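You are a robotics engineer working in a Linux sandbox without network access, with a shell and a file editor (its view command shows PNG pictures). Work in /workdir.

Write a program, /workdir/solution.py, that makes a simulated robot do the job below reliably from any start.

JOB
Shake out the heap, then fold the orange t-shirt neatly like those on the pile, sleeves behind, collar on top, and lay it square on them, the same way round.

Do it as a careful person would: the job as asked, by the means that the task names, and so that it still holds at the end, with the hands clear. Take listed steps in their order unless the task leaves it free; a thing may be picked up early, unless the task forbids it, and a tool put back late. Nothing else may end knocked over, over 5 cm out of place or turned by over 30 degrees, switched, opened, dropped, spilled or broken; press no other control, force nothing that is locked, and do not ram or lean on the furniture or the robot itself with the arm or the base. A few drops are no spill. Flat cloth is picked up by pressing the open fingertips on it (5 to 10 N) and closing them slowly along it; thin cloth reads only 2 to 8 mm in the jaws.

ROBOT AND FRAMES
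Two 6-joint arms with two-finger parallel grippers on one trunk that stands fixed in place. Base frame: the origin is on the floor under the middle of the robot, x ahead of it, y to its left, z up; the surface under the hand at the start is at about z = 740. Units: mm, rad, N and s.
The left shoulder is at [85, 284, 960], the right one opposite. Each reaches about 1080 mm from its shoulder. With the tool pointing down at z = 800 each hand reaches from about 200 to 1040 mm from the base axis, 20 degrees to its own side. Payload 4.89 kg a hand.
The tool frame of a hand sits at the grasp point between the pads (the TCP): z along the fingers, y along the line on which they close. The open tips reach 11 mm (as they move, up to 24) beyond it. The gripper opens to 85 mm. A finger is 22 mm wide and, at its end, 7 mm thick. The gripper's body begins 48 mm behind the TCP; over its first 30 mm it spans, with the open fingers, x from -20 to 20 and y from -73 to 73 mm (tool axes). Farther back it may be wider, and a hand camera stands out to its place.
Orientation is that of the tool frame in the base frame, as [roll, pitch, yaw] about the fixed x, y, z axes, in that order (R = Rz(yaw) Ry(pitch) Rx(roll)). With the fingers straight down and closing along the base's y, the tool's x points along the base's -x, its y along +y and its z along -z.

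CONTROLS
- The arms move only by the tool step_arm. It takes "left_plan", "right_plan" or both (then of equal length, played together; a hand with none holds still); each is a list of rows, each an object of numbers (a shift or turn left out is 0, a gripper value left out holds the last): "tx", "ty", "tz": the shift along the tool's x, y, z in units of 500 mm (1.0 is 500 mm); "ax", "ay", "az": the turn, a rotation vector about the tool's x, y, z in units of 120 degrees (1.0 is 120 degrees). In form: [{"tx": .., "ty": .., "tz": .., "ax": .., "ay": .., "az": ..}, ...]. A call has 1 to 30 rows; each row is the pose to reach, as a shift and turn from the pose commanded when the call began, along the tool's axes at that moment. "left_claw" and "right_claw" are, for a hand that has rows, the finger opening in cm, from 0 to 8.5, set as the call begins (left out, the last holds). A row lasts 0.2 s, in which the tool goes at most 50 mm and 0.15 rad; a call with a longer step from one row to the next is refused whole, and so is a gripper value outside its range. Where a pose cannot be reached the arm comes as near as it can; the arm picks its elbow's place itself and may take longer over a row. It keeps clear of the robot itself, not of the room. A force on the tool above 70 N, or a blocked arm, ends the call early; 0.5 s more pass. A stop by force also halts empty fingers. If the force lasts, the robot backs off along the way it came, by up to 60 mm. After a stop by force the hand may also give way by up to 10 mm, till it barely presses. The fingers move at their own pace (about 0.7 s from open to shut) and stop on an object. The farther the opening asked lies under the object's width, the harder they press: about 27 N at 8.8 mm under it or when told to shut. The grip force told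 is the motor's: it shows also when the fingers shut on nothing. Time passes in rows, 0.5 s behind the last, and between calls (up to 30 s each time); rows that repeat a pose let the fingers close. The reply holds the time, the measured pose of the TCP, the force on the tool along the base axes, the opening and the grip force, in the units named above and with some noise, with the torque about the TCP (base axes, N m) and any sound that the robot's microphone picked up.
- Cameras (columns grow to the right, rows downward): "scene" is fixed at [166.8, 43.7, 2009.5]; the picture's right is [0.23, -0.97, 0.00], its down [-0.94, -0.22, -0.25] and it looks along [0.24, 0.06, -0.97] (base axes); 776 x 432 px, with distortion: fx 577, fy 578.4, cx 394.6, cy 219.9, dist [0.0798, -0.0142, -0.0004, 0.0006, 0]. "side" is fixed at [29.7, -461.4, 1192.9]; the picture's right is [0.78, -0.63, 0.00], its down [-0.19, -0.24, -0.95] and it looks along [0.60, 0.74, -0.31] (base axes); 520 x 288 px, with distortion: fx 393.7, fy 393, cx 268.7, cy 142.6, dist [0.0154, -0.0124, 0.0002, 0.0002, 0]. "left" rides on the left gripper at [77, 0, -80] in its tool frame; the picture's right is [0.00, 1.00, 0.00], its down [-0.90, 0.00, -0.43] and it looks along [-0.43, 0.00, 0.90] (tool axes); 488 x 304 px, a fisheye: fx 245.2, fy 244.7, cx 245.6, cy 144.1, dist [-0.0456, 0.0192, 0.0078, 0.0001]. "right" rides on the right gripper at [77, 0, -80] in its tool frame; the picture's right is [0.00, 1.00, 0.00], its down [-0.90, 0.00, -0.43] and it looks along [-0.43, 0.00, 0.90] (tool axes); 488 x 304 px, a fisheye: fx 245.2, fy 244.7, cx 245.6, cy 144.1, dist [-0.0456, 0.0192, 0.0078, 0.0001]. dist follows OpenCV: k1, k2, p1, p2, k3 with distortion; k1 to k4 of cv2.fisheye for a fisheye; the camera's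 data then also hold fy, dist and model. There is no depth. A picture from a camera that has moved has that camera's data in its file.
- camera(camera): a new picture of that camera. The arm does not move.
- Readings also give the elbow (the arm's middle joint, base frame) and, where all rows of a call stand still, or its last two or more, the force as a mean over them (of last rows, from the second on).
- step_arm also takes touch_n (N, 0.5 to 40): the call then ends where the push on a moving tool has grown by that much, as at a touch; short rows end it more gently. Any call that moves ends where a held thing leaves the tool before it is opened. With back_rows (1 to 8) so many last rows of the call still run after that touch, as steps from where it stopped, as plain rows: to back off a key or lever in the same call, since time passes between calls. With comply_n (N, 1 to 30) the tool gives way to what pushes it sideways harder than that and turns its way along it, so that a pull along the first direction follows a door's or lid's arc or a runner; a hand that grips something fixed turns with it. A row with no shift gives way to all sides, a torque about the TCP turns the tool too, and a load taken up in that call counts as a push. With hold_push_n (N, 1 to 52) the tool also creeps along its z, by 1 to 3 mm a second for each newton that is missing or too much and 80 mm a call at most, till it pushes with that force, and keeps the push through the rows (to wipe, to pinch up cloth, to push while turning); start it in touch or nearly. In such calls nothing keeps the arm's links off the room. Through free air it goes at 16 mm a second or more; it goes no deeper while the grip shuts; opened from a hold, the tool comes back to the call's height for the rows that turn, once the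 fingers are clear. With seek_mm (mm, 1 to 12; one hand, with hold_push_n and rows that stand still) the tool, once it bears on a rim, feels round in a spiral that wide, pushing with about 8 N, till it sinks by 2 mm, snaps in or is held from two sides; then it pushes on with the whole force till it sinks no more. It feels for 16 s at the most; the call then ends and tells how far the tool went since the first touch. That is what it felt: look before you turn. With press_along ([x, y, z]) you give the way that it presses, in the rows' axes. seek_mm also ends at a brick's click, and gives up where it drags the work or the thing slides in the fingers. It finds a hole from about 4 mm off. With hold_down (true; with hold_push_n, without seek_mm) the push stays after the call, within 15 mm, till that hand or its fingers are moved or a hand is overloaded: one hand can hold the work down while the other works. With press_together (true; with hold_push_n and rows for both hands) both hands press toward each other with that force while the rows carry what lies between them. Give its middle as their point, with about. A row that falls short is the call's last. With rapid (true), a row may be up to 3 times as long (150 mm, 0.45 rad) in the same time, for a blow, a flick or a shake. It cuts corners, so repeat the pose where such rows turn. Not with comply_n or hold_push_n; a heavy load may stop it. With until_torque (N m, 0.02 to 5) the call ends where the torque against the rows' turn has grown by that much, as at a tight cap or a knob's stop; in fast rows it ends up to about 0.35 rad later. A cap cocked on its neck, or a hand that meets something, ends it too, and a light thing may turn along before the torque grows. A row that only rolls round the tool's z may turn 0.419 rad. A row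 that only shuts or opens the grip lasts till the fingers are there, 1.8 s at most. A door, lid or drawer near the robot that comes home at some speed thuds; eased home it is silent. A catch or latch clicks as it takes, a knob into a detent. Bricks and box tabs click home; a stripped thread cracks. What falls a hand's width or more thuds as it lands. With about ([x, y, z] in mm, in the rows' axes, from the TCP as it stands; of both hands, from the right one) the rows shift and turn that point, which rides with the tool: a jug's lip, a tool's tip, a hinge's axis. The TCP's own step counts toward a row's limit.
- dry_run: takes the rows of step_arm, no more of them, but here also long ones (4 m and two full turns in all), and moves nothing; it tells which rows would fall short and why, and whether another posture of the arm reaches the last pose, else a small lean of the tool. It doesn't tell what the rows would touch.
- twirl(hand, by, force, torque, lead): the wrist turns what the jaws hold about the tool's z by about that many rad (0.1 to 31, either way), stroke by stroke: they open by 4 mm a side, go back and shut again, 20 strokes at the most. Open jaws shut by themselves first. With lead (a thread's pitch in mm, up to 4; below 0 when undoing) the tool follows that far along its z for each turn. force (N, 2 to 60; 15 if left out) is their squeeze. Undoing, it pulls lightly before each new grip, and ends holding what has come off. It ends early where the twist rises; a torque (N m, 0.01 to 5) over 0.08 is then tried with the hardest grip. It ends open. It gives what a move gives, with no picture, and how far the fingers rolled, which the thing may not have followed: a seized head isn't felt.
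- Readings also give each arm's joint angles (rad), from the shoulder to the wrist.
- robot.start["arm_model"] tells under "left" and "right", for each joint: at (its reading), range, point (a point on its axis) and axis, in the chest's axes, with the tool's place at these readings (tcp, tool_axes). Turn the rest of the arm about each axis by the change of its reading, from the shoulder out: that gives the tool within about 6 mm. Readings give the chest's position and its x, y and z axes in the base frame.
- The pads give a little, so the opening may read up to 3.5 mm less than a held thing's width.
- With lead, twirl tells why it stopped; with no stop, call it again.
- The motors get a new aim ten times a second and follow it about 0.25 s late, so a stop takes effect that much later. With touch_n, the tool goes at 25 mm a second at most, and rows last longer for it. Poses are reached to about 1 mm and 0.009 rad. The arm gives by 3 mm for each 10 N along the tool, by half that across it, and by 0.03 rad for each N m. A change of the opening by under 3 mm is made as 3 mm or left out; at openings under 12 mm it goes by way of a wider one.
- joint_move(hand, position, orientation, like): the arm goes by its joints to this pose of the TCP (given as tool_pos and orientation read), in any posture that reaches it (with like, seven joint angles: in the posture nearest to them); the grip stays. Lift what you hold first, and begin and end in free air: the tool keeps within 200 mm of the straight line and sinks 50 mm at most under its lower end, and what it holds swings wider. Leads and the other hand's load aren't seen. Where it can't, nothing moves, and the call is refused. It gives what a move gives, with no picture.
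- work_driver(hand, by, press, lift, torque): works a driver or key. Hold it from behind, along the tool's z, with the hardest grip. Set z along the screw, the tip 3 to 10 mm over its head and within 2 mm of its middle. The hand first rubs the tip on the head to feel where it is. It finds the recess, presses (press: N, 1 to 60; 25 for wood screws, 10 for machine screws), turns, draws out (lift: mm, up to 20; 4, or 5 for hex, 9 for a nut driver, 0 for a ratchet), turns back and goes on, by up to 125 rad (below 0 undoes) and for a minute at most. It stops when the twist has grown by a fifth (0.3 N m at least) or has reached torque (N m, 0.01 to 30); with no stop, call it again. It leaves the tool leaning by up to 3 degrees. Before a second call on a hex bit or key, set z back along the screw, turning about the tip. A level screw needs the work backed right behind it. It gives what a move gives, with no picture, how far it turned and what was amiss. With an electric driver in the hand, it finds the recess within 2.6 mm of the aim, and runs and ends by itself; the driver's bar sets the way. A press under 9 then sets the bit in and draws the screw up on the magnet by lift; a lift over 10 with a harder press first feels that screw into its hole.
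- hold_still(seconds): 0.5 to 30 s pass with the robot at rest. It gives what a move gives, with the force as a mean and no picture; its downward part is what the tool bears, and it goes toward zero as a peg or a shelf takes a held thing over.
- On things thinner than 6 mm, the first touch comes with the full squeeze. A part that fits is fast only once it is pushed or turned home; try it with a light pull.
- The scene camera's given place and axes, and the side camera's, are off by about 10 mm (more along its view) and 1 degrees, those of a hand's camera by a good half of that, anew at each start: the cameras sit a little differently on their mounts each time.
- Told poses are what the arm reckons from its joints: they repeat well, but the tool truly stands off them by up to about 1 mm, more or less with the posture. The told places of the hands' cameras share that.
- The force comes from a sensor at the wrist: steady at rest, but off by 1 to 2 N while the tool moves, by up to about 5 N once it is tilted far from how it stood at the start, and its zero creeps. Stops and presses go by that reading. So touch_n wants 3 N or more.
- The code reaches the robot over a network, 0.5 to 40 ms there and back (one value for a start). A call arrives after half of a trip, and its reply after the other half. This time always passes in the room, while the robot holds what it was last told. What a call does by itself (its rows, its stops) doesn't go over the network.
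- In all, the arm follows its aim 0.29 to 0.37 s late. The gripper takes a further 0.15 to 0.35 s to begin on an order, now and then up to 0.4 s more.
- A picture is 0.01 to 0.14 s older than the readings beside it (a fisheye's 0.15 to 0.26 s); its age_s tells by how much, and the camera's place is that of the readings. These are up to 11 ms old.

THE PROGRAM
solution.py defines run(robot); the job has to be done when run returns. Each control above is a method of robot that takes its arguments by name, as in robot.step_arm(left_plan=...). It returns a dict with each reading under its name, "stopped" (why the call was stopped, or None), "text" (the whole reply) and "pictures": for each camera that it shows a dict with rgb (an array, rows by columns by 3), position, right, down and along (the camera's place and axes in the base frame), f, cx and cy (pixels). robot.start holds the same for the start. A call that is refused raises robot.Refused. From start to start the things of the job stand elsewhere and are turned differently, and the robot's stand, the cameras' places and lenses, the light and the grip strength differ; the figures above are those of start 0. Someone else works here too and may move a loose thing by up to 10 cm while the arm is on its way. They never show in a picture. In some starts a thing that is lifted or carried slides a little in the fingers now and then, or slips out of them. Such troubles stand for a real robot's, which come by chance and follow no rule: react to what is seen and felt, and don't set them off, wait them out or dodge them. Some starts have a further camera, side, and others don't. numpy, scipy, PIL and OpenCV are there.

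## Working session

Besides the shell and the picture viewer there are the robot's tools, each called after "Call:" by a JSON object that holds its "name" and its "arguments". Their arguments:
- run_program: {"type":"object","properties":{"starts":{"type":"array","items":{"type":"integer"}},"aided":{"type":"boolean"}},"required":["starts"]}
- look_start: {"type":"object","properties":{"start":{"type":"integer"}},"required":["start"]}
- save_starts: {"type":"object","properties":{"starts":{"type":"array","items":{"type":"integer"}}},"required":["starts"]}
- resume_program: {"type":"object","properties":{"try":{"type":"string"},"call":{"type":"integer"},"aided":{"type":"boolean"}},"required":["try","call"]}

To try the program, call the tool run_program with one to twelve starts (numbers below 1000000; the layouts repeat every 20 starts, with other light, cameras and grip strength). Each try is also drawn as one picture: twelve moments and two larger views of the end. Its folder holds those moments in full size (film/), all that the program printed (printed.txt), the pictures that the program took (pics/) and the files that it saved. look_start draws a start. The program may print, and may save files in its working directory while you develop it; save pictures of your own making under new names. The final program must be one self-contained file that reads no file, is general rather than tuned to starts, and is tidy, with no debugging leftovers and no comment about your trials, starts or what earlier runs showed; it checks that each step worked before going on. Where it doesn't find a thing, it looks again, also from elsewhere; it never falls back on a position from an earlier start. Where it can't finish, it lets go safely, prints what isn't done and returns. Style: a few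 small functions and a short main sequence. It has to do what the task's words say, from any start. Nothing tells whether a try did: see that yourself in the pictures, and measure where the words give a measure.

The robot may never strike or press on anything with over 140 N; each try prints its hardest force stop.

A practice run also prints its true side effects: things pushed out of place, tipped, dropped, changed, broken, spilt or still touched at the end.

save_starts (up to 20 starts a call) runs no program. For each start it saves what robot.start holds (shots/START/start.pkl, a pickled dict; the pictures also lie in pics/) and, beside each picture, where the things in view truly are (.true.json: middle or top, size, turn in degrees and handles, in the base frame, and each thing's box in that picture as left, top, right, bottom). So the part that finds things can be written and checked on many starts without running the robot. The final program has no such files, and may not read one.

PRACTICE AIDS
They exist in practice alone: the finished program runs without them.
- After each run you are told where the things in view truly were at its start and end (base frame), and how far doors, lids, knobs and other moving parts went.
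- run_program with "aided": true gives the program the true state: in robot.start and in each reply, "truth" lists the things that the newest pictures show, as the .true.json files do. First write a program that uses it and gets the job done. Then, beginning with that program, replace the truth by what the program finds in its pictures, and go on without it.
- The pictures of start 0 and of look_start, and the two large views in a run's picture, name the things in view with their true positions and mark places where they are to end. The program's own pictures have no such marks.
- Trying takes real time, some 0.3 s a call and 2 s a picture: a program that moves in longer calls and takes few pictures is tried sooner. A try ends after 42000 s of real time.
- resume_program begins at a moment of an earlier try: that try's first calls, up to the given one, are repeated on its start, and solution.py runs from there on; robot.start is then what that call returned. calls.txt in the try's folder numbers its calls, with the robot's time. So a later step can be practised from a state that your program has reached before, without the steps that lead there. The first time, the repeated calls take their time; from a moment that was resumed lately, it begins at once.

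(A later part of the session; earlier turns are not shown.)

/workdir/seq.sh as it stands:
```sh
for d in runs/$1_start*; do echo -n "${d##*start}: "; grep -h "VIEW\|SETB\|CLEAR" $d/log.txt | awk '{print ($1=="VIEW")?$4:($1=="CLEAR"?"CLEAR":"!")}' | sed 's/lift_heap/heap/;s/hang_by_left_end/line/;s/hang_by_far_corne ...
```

Call:
{"name": "run_program", "arguments": {"starts": [124,125,126,127,128,129,130,131,132,133,134,135], "aided": false}}

```text
start 124: the program ran to its end; ended at 322 s after 199 calls; force stops 0; side effects: none; picture: runs/033_start124/film.png
truly, at the start (base frame, mm): orange t-shirt middle [487.0, 80.0, 772.0], its own corners (two of the hem, then the upper outer ends) [[425.0, 65.0, 741.0], [499.0, 82.0, 741.0], [597.0, 30.0, 741.0], [466.0, -1.0, 741.0]], the middle of its top edge [573.0, -3.0, 743.0], 18% lying open; folded orange t-shirt middle [458.0, -334.0, 800.0], turned -91.0 degrees; folded orange t-shirt middle [462.0, -340.0, 779.0], turned -89.0 degrees; folded orange t-shirt middle [466.0, -336.0, 758.0], turned -92.0 degrees; shirt board middle [462.0, -337.0, 744.0], turned -91.0 degrees
truly, at the end (base frame, mm): orange t-shirt middle [453.0, -332.0, 819.0], its own corners (two of the hem, then the upper outer ends) [[565.0, -305.0, 812.0], [571.0, -365.0, 811.0], [488.0, -298.0, 811.0], [460.0, -375.0, 819.0]], the middle of its top edge [576.0, -324.0, 818.0], 30% lying open; folded orange t-shirt middle [458.0, -333.0, 800.0], turned -91.0 degrees; folded orange t-shirt middle [462.0, -340.0, 779.0], turned -89.0 degrees; folded orange t-shirt middle [466.0, -336.0, 758.0], turned -92.0 degrees; shirt board middle [462.0, -337.0, 744.0], turned -91.0 degrees
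Done: the shirt lies folded on the pile.

start 125: the program ran to its end; ended at 381 s after 240 calls; force stops 0; side effects: none; picture: runs/033_start125/film.png
truly, at the start (base frame, mm): orange t-shirt middle [507.0, 68.0, 770.0], its own corners (two of the hem, then the upper outer ends) [[492.0, -11.0, 742.0], [536.0, 60.0, 744.0], [593.0, 63.0, 741.0], [422.0, 7.0, 741.0]], the middle of its top edge [524.0, 168.0, 749.0], 18% lying open; folded orange t-shirt middle [438.0, -334.0, 800.0], turned -89.0 degrees; folded orange t-shirt middle [444.0, -339.0, 779.0], turned -88.0 degrees; folded orange t-shirt middle [446.0, -335.0, 758.0], turned -90.0 degrees; shirt board middle [443.0, -337.0, 744.0], turned -89.0 degrees
truly, at the end (base frame, mm): orange t-shirt middle [428.0, -331.0, 821.0], its own corners (two of the hem, then the upper outer ends) [[563.0, -268.0, 807.0], [552.0, -374.0, 812.0], [431.0, -306.0, 811.0], [438.0, -319.0, 819.0]], the middle of its top edge [529.0, -352.0, 818.0], 30% lying open; folded orange t-shirt middle [438.0, -334.0, 800.0], turned -89.0 degrees; folded orange t-shirt middle [444.0, -339.0, 779.0], turned -88.0 degrees; folded orange t-shirt middle [446.0, -335.0, 758.0], turned -90.0 degrees; shirt board middle [443.0, -337.0, 744.0], turned -89.0 degrees
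Setback: the fingers caught too little cloth.
Done: the shirt lies folded on the pile.

start 126: the program ran to its end; ended at 362 s after 223 calls; force stops 0; side effects: none; picture: runs/033_start126/film.png
truly, at the start (base frame, mm): orange t-shirt middle [500.0, 77.0, 770.0], its own corners (two of the hem, then the upper outer ends) [[438.0, 128.0, 742.0], [478.0, 56.0, 744.0], [454.0, 4.0, 741.0], [486.0, 181.0, 741.0]], the middle of its top edge [579.0, 15.0, 749.0], 18% lying open; folded orange t-shirt middle [440.0, -334.0, 800.0], turned -87.0 degrees; folded orange t-shirt middle [447.0, -337.0, 779.0], turned -86.0 degrees; folded orange t-shirt middle [451.0, -333.0, 758.0], turned -89.0 degrees; shirt board middle [445.0, -336.0, 744.0], turned -87.0 degrees
truly, at the end (base frame, mm): orange t-shirt middle [438.0, -336.0, 821.0], its own corners (two of the hem, then the upper outer ends) [[553.0, -285.0, 812.0], [569.0, -375.0, 804.0], [443.0, -327.0, 811.0], [454.0, -354.0, 821.0]], the middle of its top edge [553.0, -333.0, 817.0], 29% lying open; folded orange t-shirt middle [440.0, -333.0, 800.0], turned -87.0 degrees; folded orange t-shirt middle [447.0, -337.0, 779.0], turned -86.0 degrees; folded orange t-shirt middle [451.0, -333.0, 758.0], turned -89.0 degrees; shirt board middle [445.0, -336.0, 744.0], turned -87.0 degrees
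Setback: the cloth slipped from the fingers.
Done: the shirt lies folded on the pile.

start 127: the program ran to its end; ended at 550 s after 324 calls; force stops 0; side effects: none; picture: runs/033_start127/film.png
truly, at the start (base frame, mm): orange t-shirt middle [495.0, 90.0, 772.0], its own corners (two of the hem, then the upper outer ends) [[437.0, 119.0, 741.0], [505.0, 85.0, 741.0], [548.0, -17.0, 741.0], [427.0, 41.0, 741.0]], the middle of its top edge [509.0, -27.0, 743.0], 18% lying open; folded orange t-shirt middle [472.0, -333.0, 800.0], turned -97.0 degrees; folded orange t-shirt middle [473.0, -344.0, 779.0], turned -96.0 degrees; folded orange t-shirt middle [479.0, -341.0, 758.0], turned -98.0 degrees; shirt board middle [476.0, -337.0, 744.0], turned -97.0 degrees
truly, at the end (base frame, mm): orange t-shirt middle [470.0, -331.0, 821.0], its own corners (two of the hem, then the upper outer ends) [[585.0, -304.0, 812.0], [582.0, -362.0, 811.0], [499.0, -311.0, 811.0], [485.0, -367.0, 821.0]], the middle of its top edge [587.0, -340.0, 817.0], 29% lying open; folded orange t-shirt middle [472.0, -333.0, 800.0], turned -97.0 degrees; folded orange t-shirt middle [473.0, -344.0, 779.0], turned -96.0 degrees; folded orange t-shirt middle [479.0, -341.0, 758.0], turned -98.0 degrees; shirt board middle [476.0, -337.0, 744.0], turned -97.0 degrees
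Setback: the cloth slipped from the fingers.
Done: the shirt lies folded on the pile.

start 128: the program ran to its end; ended at 541 s after 327 calls; force stops 0; side effects: none; picture: runs/033_start128/film.png
truly, at the start (base frame, mm): orange t-shirt middle [499.0, 74.0, 770.0], its own corners (two of the hem, then the upper outer ends) [[420.0, 83.0, 742.0], [493.0, 44.0, 744.0], [500.0, -13.0, 741.0], [432.0, 154.0, 741.0]], the middle of its top edge [600.0, 64.0, 749.0], 17% lying open; folded orange t-shirt middle [421.0, -333.0, 800.0], turned -86.0 degrees; folded orange t-shirt middle [428.0, -335.0, 779.0], turned -85.0 degrees; folded orange t-shirt middle [433.0, -331.0, 758.0], turned -87.0 degrees; shirt board middle [426.0, -336.0, 744.0], turned -86.0 degrees
truly, at the end (base frame, mm): orange t-shirt middle [416.0, -331.0, 820.0], its own corners (two of the hem, then the upper outer ends) [[536.0, -274.0, 814.0], [528.0, -339.0, 811.0], [436.0, -293.0, 811.0], [442.0, -364.0, 820.0]], the middle of its top edge [538.0, -326.0, 819.0], 29% lying open; folded orange t-shirt middle [421.0, -333.0, 800.0], turned -86.0 degrees; folded orange t-shirt middle [428.0, -335.0, 779.0], turned -84.0 degrees; folded orange t-shirt middle [433.0, -331.0, 758.0], turned -87.0 degrees; shirt board middle [426.0, -336.0, 744.0], turned -86.0 degrees
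Setback: the fingers caught too little cloth.
Done: the shirt lies folded on the pile.

start 129: the program ran to its end; ended at 1128 s after 692 calls; force stops 0; side effects: none; picture: runs/033_start129/film.png
truly, at the start (base frame, mm): orange t-shirt middle [497.0, 92.0, 772.0], its own corners (two of the hem, then the upper outer ends) [[444.0, 128.0, 741.0], [506.0, 85.0, 741.0], [535.0, -22.0, 741.0], [423.0, 53.0, 741.0]], the middle of its top edge [494.0, -27.0, 743.0], 18% lying open; folded orange t-shirt middle [530.0, -332.0, 800.0], turned -86.0 degrees; folded orange t-shirt middle [537.0, -335.0, 779.0], turned -85.0 degrees; folded orange t-shirt middle [542.0, -330.0, 758.0], turned -88.0 degrees; shirt board middle [535.0, -335.0, 744.0], turned -87.0 degrees
truly, at the end (base frame, mm): orange t-shirt middle [525.0, -330.0, 821.0], its own corners (two of the hem, then the upper outer ends) [[642.0, -291.0, 815.0], [633.0, -346.0, 812.0], [547.0, -334.0, 817.0], [544.0, -362.0, 826.0]], the middle of its top edge [644.0, -315.0, 819.0], 29% lying open; folded orange t-shirt middle [530.0, -332.0, 800.0], turned -86.0 degrees; folded orange t-shirt middle [537.0, -335.0, 779.0], turned -85.0 degrees; folded orange t-shirt middle [542.0, -330.0, 758.0], turned -88.0 degrees; shirt board middle [535.0, -335.0, 744.0], turned -87.0 degrees
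Setback: the fingers caught too little cloth.
Done: the shirt lies folded on the pile.

start 130: the program ran to its end; ended at 501 s after 306 calls; force stops 0; side effects: none; picture: runs/033_start130/film.png
truly, at the start (base frame, mm): orange t-shirt middle [508.0, 68.0, 770.0], its own corners (two of the hem, then the upper outer ends) [[501.0, -12.0, 742.0], [537.0, 63.0, 744.0], [594.0, 72.0, 741.0], [430.0, -2.0, 741.0]], the middle of its top edge [514.0, 169.0, 749.0], 18% lying open; folded orange t-shirt middle [520.0, -331.0, 800.0], turned -98.0 degrees; folded orange t-shirt middle [522.0, -343.0, 779.0], turned -97.0 degrees; folded orange t-shirt middle [528.0, -340.0, 758.0], turned -99.0 degrees; shirt board middle [524.0, -335.0, 744.0], turned -98.0 degrees
truly, at the end (base frame, mm): orange t-shirt middle [518.0, -328.0, 821.0], its own corners (two of the hem, then the upper outer ends) [[651.0, -301.0, 806.0], [629.0, -400.0, 811.0], [539.0, -321.0, 811.0], [528.0, -365.0, 815.0]], the middle of its top edge [629.0, -337.0, 816.0], 29% lying open; folded orange t-shirt middle [521.0, -331.0, 800.0], turned -98.0 degrees; folded orange t-shirt middle [522.0, -343.0, 779.0], turned -96.0 degrees; folded orange t-shirt middle [528.0, -340.0, 758.0], turned -99.0 degrees; shirt board middle [524.0, -335.0, 744.0], turned -98.0 degrees
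Done: the shirt lies folded on the pile.

start 131: the program ran to its end; ended at 436 s after 264 calls; force stops 0; side effects: none; picture: runs/033_start131/film.png
truly, at the start (base frame, mm): orange t-shirt middle [508.0, 81.0, 770.0], its own corners (two of the hem, then the upper outer ends) [[557.0, 145.0, 742.0], [486.0, 102.0, 744.0], [434.0, 125.0, 741.0], [612.0, 98.0, 741.0]], the middle of its top edge [448.0, 0.0, 749.0], 17% lying open; folded orange t-shirt middle [451.0, -332.0, 800.0], turned -90.0 degrees; folded orange t-shirt middle [456.0, -337.0, 779.0], turned -89.0 degrees; folded orange t-shirt middle [459.0, -333.0, 758.0], turned -91.0 degrees; shirt board middle [456.0, -335.0, 744.0], turned -90.0 degrees
truly, at the end (base frame, mm): orange t-shirt middle [449.0, -333.0, 821.0], its own corners (two of the hem, then the upper outer ends) [[579.0, -289.0, 807.0], [561.0, -357.0, 812.0], [461.0, -307.0, 811.0], [464.0, -374.0, 821.0]], the middle of its top edge [557.0, -321.0, 818.0], 29% lying open; folded orange t-shirt middle [452.0, -327.0, 800.0], turned -90.0 degrees; folded orange t-shirt middle [457.0, -332.0, 779.0], turned -89.0 degrees; folded orange t-shirt middle [459.0, -328.0, 758.0], turned -91.0 degrees; shirt board middle [456.0, -335.0, 744.0], turned -90.0 degrees
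Done: the shirt lies folded on the pile.

start 132: the program ran to its end; ended at 681 s after 391 calls; force stops 0; side effects: none; picture: runs/033_start132/film.png
truly, at the start (base frame, mm): orange t-shirt middle [500.0, 57.0, 772.0], its own corners (two of the hem, then the upper outer ends) [[512.0, -6.0, 741.0], [499.0, 68.0, 741.0], [555.0, 164.0, 741.0], [580.0, 32.0, 741.0]], the middle of its top edge [587.0, 138.0, 743.0], 18% lying open; folded orange t-shirt middle [451.0, -332.0, 800.0], turned -90.0 degrees; folded orange t-shirt middle [456.0, -337.0, 779.0], turned -89.0 degrees; folded orange t-shirt middle [459.0, -333.0, 758.0], turned -91.0 degrees; shirt board middle [456.0, -335.0, 744.0], turned -90.0 degrees
truly, at the end (base frame, mm): orange t-shirt middle [447.0, -325.0, 822.0], its own corners (two of the hem, then the upper outer ends) [[571.0, -256.0, 809.0], [563.0, -355.0, 813.0], [472.0, -345.0, 811.0], [438.0, -249.0, 821.0]], the middle of its top edge [565.0, -331.0, 820.0], 30% lying open; folded orange t-shirt middle [452.0, -332.0, 800.0], turned -90.0 degrees; folded orange t-shirt middle [456.0, -337.0, 779.0], turned -89.0 degrees; folded orange t-shirt middle [459.0, -333.0, 758.0], turned -91.0 degrees; shirt board middle [456.0, -335.0, 744.0], turned -90.0 degrees
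Done: the shirt lies folded on the pile.

start 133: the program ran to its end; ended at 2317 s after 1374 calls; force stops 0; side effects: none; picture: runs/033_start133/film.png
truly, at the start (base frame, mm): orange t-shirt middle [508.0, 81.0, 770.0], its own corners (two of the hem, then the upper outer ends) [[553.0, 148.0, 742.0], [485.0, 101.0, 744.0], [431.0, 121.0, 741.0], [610.0, 104.0, 741.0]], the middle of its top edge [452.0, -3.0, 749.0], 17% lying open; folded orange t-shirt middle [451.0, -332.0, 800.0], turned -90.0 degrees; folded orange t-shirt middle [456.0, -337.0, 779.0], turned -89.0 degrees; folded orange t-shirt middle [459.0, -333.0, 758.0], turned -91.0 degrees; shirt board middle [456.0, -335.0, 744.0], turned -90.0 degrees
truly, at the end (base frame, mm): orange t-shirt middle [448.0, -324.0, 821.0], its own corners (two of the hem, then the upper outer ends) [[569.0, -285.0, 812.0], [566.0, -378.0, 812.0], [466.0, -315.0, 811.0], [458.0, -354.0, 817.0]], the middle of its top edge [561.0, -319.0, 825.0], 29% lying open; folded orange t-shirt middle [452.0, -328.0, 800.0], turned -90.0 degrees; folded orange t-shirt middle [456.0, -334.0, 779.0], turned -89.0 degrees; folded orange t-shirt middle [459.0, -330.0, 758.0], turned -91.0 degrees; shirt board middle [456.0, -335.0, 744.0], turned -90.0 degrees
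Setback: the fingers caught too little cloth.
Setback: the fingers caught too little cloth.
Setback: the fingers caught too little cloth.
Setback: the fingers caught too little cloth.
Done: the shirt lies folded on the pile.

start 134: the program ran to its end; ended at 712 s after 427 calls; force stops 0; side effects: none; picture: runs/033_start134/film.png
truly, at the start (base frame, mm): orange t-shirt middle [515.0, 92.0, 772.0], its own corners (two of the hem, then the upper outer ends) [[514.0, 156.0, 741.0], [515.0, 81.0, 741.0], [443.0, -4.0, 741.0], [440.0, 130.0, 741.0]], the middle of its top edge [416.0, 26.0, 743.0], 18% lying open; folded orange t-shirt middle [448.0, -333.0, 800.0], turned -89.0 degrees; folded orange t-shirt middle [454.0, -338.0, 779.0], turned -88.0 degrees; folded orange t-shirt middle [456.0, -334.0, 758.0], turned -91.0 degrees; shirt board middle [453.0, -336.0, 744.0], turned -90.0 degrees
truly, at the end (base frame, mm): orange t-shirt middle [440.0, -334.0, 820.0], its own corners (two of the hem, then the upper outer ends) [[576.0, -287.0, 809.0], [550.0, -386.0, 812.0], [453.0, -329.0, 811.0], [457.0, -354.0, 825.0]], the middle of its top edge [549.0, -328.0, 817.0], 31% lying open; folded orange t-shirt middle [449.0, -333.0, 800.0], turned -89.0 degrees; shirt board middle [453.0, -336.0, 744.0], turned -89.0 degrees
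Done: the shirt lies folded on the pile.

start 135: the program ran to its end; ended at 1119 s after 649 calls; force stops 0; side effects: none; picture: runs/033_start135/film.png
truly, at the start (base frame, mm): orange t-shirt middle [490.0, 64.0, 772.0], its own corners (two of the hem, then the upper outer ends) [[460.0, 8.0, 741.0], [496.0, 74.0, 741.0], [600.0, 114.0, 741.0], [537.0, -5.0, 741.0]], the middle of its top edge [608.0, 74.0, 743.0], 18% lying open; folded orange t-shirt middle [466.0, -333.0, 800.0], turned -91.0 degrees; folded orange t-shirt middle [469.0, -339.0, 779.0], turned -90.0 degrees; folded orange t-shirt middle [473.0, -335.0, 758.0], turned -92.0 degrees; shirt board middle [470.0, -336.0, 744.0], turned -91.0 degrees
truly, at the end (base frame, mm): orange t-shirt middle [465.0, -336.0, 820.0], its own corners (two of the hem, then the upper outer ends) [[580.0, -277.0, 814.0], [587.0, -382.0, 811.0], [505.0, -315.0, 811.0], [467.0, -371.0, 820.0]], the middle of its top edge [584.0, -320.0, 816.0], 29% lying open; folded orange t-shirt middle [466.0, -332.0, 800.0], turned -91.0 degrees; folded orange t-shirt middle [469.0, -339.0, 779.0], turned -90.0 degrees; folded orange t-shirt middle [473.0, -335.0, 758.0], turned -92.0 degrees; shirt board middle [470.0, -336.0, 744.0], turned -91.0 degrees
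Done: the shirt lies folded on the pile.
```

```bash
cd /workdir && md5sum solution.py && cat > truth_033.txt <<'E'
124 458 -333 -91
125 438 -334 -89
126 440 -333 -87
127 472 -333 -97
128 421 -333 -86
129 530 -332 -86
130 521 -331 -98
131 452 -327 -90
132 452 -332 -90
133 452 -328 -90
134 449 -333 -89
135 466 -332 -91
E
python recon.py 033 && sh seq.sh 033; grep -h SKIP runs/033*/log.txt | head -5; python fin.py 033 end,rejected >/dev/null; python t_lim.py 033 | head -30; python t_half.py 033
```

```text
de356482e24edc668455275bdf37b87f  solution.py
124: heap line line pair SH HEM HALF Z 
125: heap line pair far pair SH HEM HALF Z Z 
126: heap line line heap line pair SH HEM HALF Z 
127: heap line line pair far pair far line line line heap line line pair SH HALF Z 
128: heap line line pair far pair far pair SH far line pair SH HEM HALF Z 
129: heap line line pair far line pair SH HEM SH HALF Z CLEAR heap line pair SH HEM SH HEM HALF Z Z CLEAR heap line line line pair SH HEM HALF Z 
130: heap line pair far pair far pair far pair far pair SH HEM HALF Z 
131: heap line line pair SH HEM SH HEM SH HEM HALF Z 
132: heap line line pair far pair far line pair far pair SH far pair HEM SH HEM SH HALF Z 
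133: heap line pair HEM SH far line pair far pair SH HEM HALF Z CLEAR heap line pair SH HEM HALF Z CLEAR heap line line pair far pair far line line pair SH far line pair HEM SH HEM SH HEM HALF Z Z CLEAR heap line pair SH HEM HALF Z CLEAR heap line line pair far line pair far pair SH far pair SH HEM HALF Z 
134: heap line pair SH HEM HALF Z CLEAR heap line pair SH HEM SH HEM SH HEM HALF Z 
135: heap line line pair far pair SH HEM SH HEM far pair SH HALF Z CLEAR heap line line line line pair far line pair far pair far SH far pair SH HALF Z 
124 end jut  12   6   1   2 | own  20   8   9   6 | true   9   4   1   4 | top 802
125 end jut   4   5   1   9 | own  10   7  13  14 | true   4  -1   8   8 | top 808
126 end jut   6   5   3   3 | own  13   6  10   7 | true   3  -3   2   4 | top 803
127 end jut   9   6   2   4 | own  16   5  10   9 | true   4   1   4   5 | top 801
128 end jut   6   3   3   3 | own  10   8  11   3 | true   2   2   4  -1 | top 805
129 rej jut   8   5   8  11 | own  13   4  26  21 | true   0  -2  17  17 | top 805
129 rej jut  10   3   2   4 | own  10   5  17  10 | true  -2   1  10   7 | top 805
129 end jut   9   6   4   2 | own  14   8  13   0 | true   1   3   3  -2 | top 805
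130 end jut   3   2   4   3 | own  10   1  13   4 | true  -1  -4   4   1 | top 804
131 end jut   2   4   4   5 | own  17   5   8   5 | true   5   1  -6   8 | top 794
132 end jut   5   4   3   8 | own  16   3  16  11 | true   7  -5   9   9 | top 806
133 rej jut  13   7   2   4 | own  21   6  12   6 | true  11   1   1   6 | top 803
133 rej jut  10   8   3   9 | own  21   3  12   9 | true  11  -3   3   7 | top 803
133 rej jut  11   4   3   4 | own  25   1  16   5 | true  14  -5   5   5 | top 803
133 rej jut  10   5   1   3 | own  25   8  12   5 | true  15   3   1   5 | top 803
133 end jut   9   3   1   5 | own  12   4  16   4 | true   2   0   9   2 | top 803
134 rej jut  10   4   5   4 | own  18   1  19  14 | true  10  -7  11  12 | top 808
134 end jut   5   2   3   2 | own  12   7  12  14 | true   7   1   2  13 | top 808
135 rej jut   5   3   7   5 | own  20   2  19  18 | true  12  -5   9  16 | top 807
135 end jut  10   8   2   3 | own  18   5   7  12 | true   9  -2  -3  11 | top 807
own-true [10.   5.9  8.7  2. ] [2.  1.7 2.  2. ]
14.5 22 accept 0.85 worst true overhang [11. 12. 13. 16.]
12.5 20 accept 0.70 worst true overhang [11. 12. 13. 16.]
12 19 accept 0.60 worst true overhang [ 9. 10. 11. 13.]
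11.5 18 accept 0.60 worst true overhang [ 9. 10. 11. 13.]
12 17 accept 0.55 worst true overhang [ 9.  9. 10. 13.]
124 7 c92 s96 l24 d82 h88 -> fold_onto -1 [109, 106, 104] [126, 129, 137] [174, 181]
125 8 c91 s94 l14 d92 h92 -> fold_onto 1 [105, 104, 103] [144, 145, 144] [188, 171]
126 9 c94 s89 l13 d95 h96 -> fold_onto 1 [98, 102, 102] [138, 139, 141] [175, 180]
127 16 c90 s78 l0 d90 h95 -> fold_onto -1 [112, 108, 111] [121, 131, 134] [175, 181]
128 15 c69 s91 l27 d72 h86 -> fold_onto -0 [103, 104, 99] [136, 137, 134] [174, 179]
129 11 c90 s78 l0 d96 h97 -> fold_onto 1 [105, 110, 108] [132, 133, 123] [174, 163]
129 20 c91 s76 l6 d87 h91 -> fold_onto 0 [103, 105, 103] [140, 134, 130] [179, 176]
129 30 c95 s89 l9 d76 h80 -> fold_onto -1 [104, 108, 106] [135, 139, 137] [171, 175]
130 14 c94 s78 l0 d94 h94 -> fold_onto -0 [97, 99, 96] [140, 140, 143] [180, 179]
131 11 c94 s72 l1 d91 h94 -> fold_onto 1 [95, 99, 100] [150, 152, 139] [179, 173]
132 19 c79 s62 l0 d78 h88 -> fold_onto -0 [104, 106, 104] [145, 147, 141] [165, 160]
133 13 c95 s94 l15 d90 h92 -> fold_onto -1 [111, 110, 107] [122, 131, 124] [173, 180]
133 20 c86 s89 l13 d95 h91 -> fold_onto -1 [108, 107, 104] [129, 134, 143] [178, 183]
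133 41 c92 s93 l25 d93 h92 -> fold_onto 0 [102, 104, 104] [141, 141, 141] [177, 178]
133 49 c82 s71 l0 d81 h96 -> fold_onto -0 [105, 107, 106] [124, 146, 125] [170, 157]
133 65 c95 s94 l32 d88 h89 -> fold_onto -0 [103, 102, 102] [130, 127, 133] [176, 183]
134 6 c89 s95 l28 d77 h90 -> fold_onto -1 [104, 103, 100] [135, 138, 135] [180, 177]
134 17 c93 s88 l4 d87 h91 -> fold_onto 1 [99, 103, 103] [148, 152, 144] [179, 184]
135 14 c67 s70 l0 d90 h91 -> fold_onto 1 [110, 111, 108] [141, 138, 129] [189, 161]
135 32 c91 s72 l0 d91 h93 -> fold_onto -1 [102, 99, 97] [129, 138, 142] [172, 173]Traceback (most recent call last):
  File "/workdir/t_half.py", line 19, in <module>
    save('view/a.png',tile(ims,6))
                      ~~~~^^^^^^^
  File "/workdir/geo.py", line 37, in tile
    h=max(i.shape[0] for i in ims); w=max(i.shape[1] for i in ims)
ValueError: max() iterable argument is empty
```

View /workdir/view/l.png

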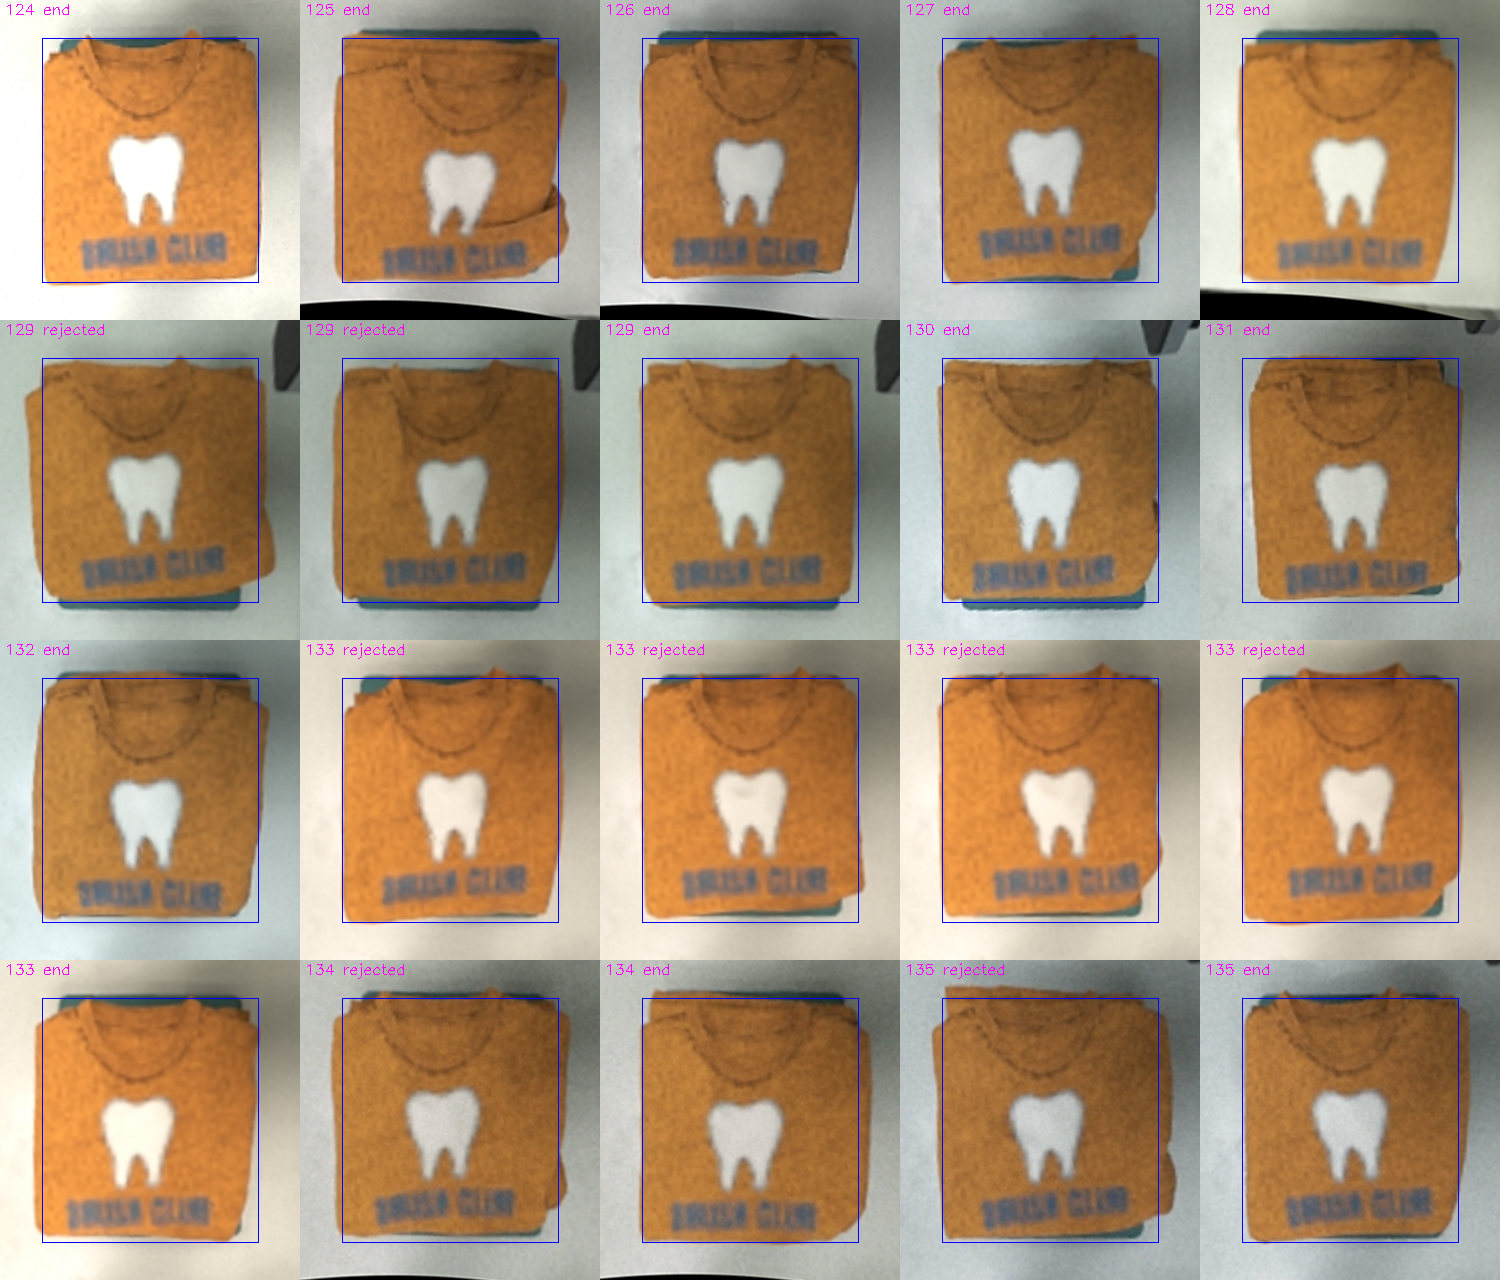

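```bash
cd /workdir; md5sum solution.py; ls old | tail -5; wc -l solution.py lib.py vis.py act.py main.py; ls runs | tail -5
```

```text
de356482e24edc668455275bdf37b87f  solution.py
v031
v032
v033
vis.py
vis_old.py
  797 solution.py
  159 lib.py
  182 vis.py
  446 act.py
   68 main.py
 1652 total
033_start131
033_start132
033_start133
033_start134
033_start135
```

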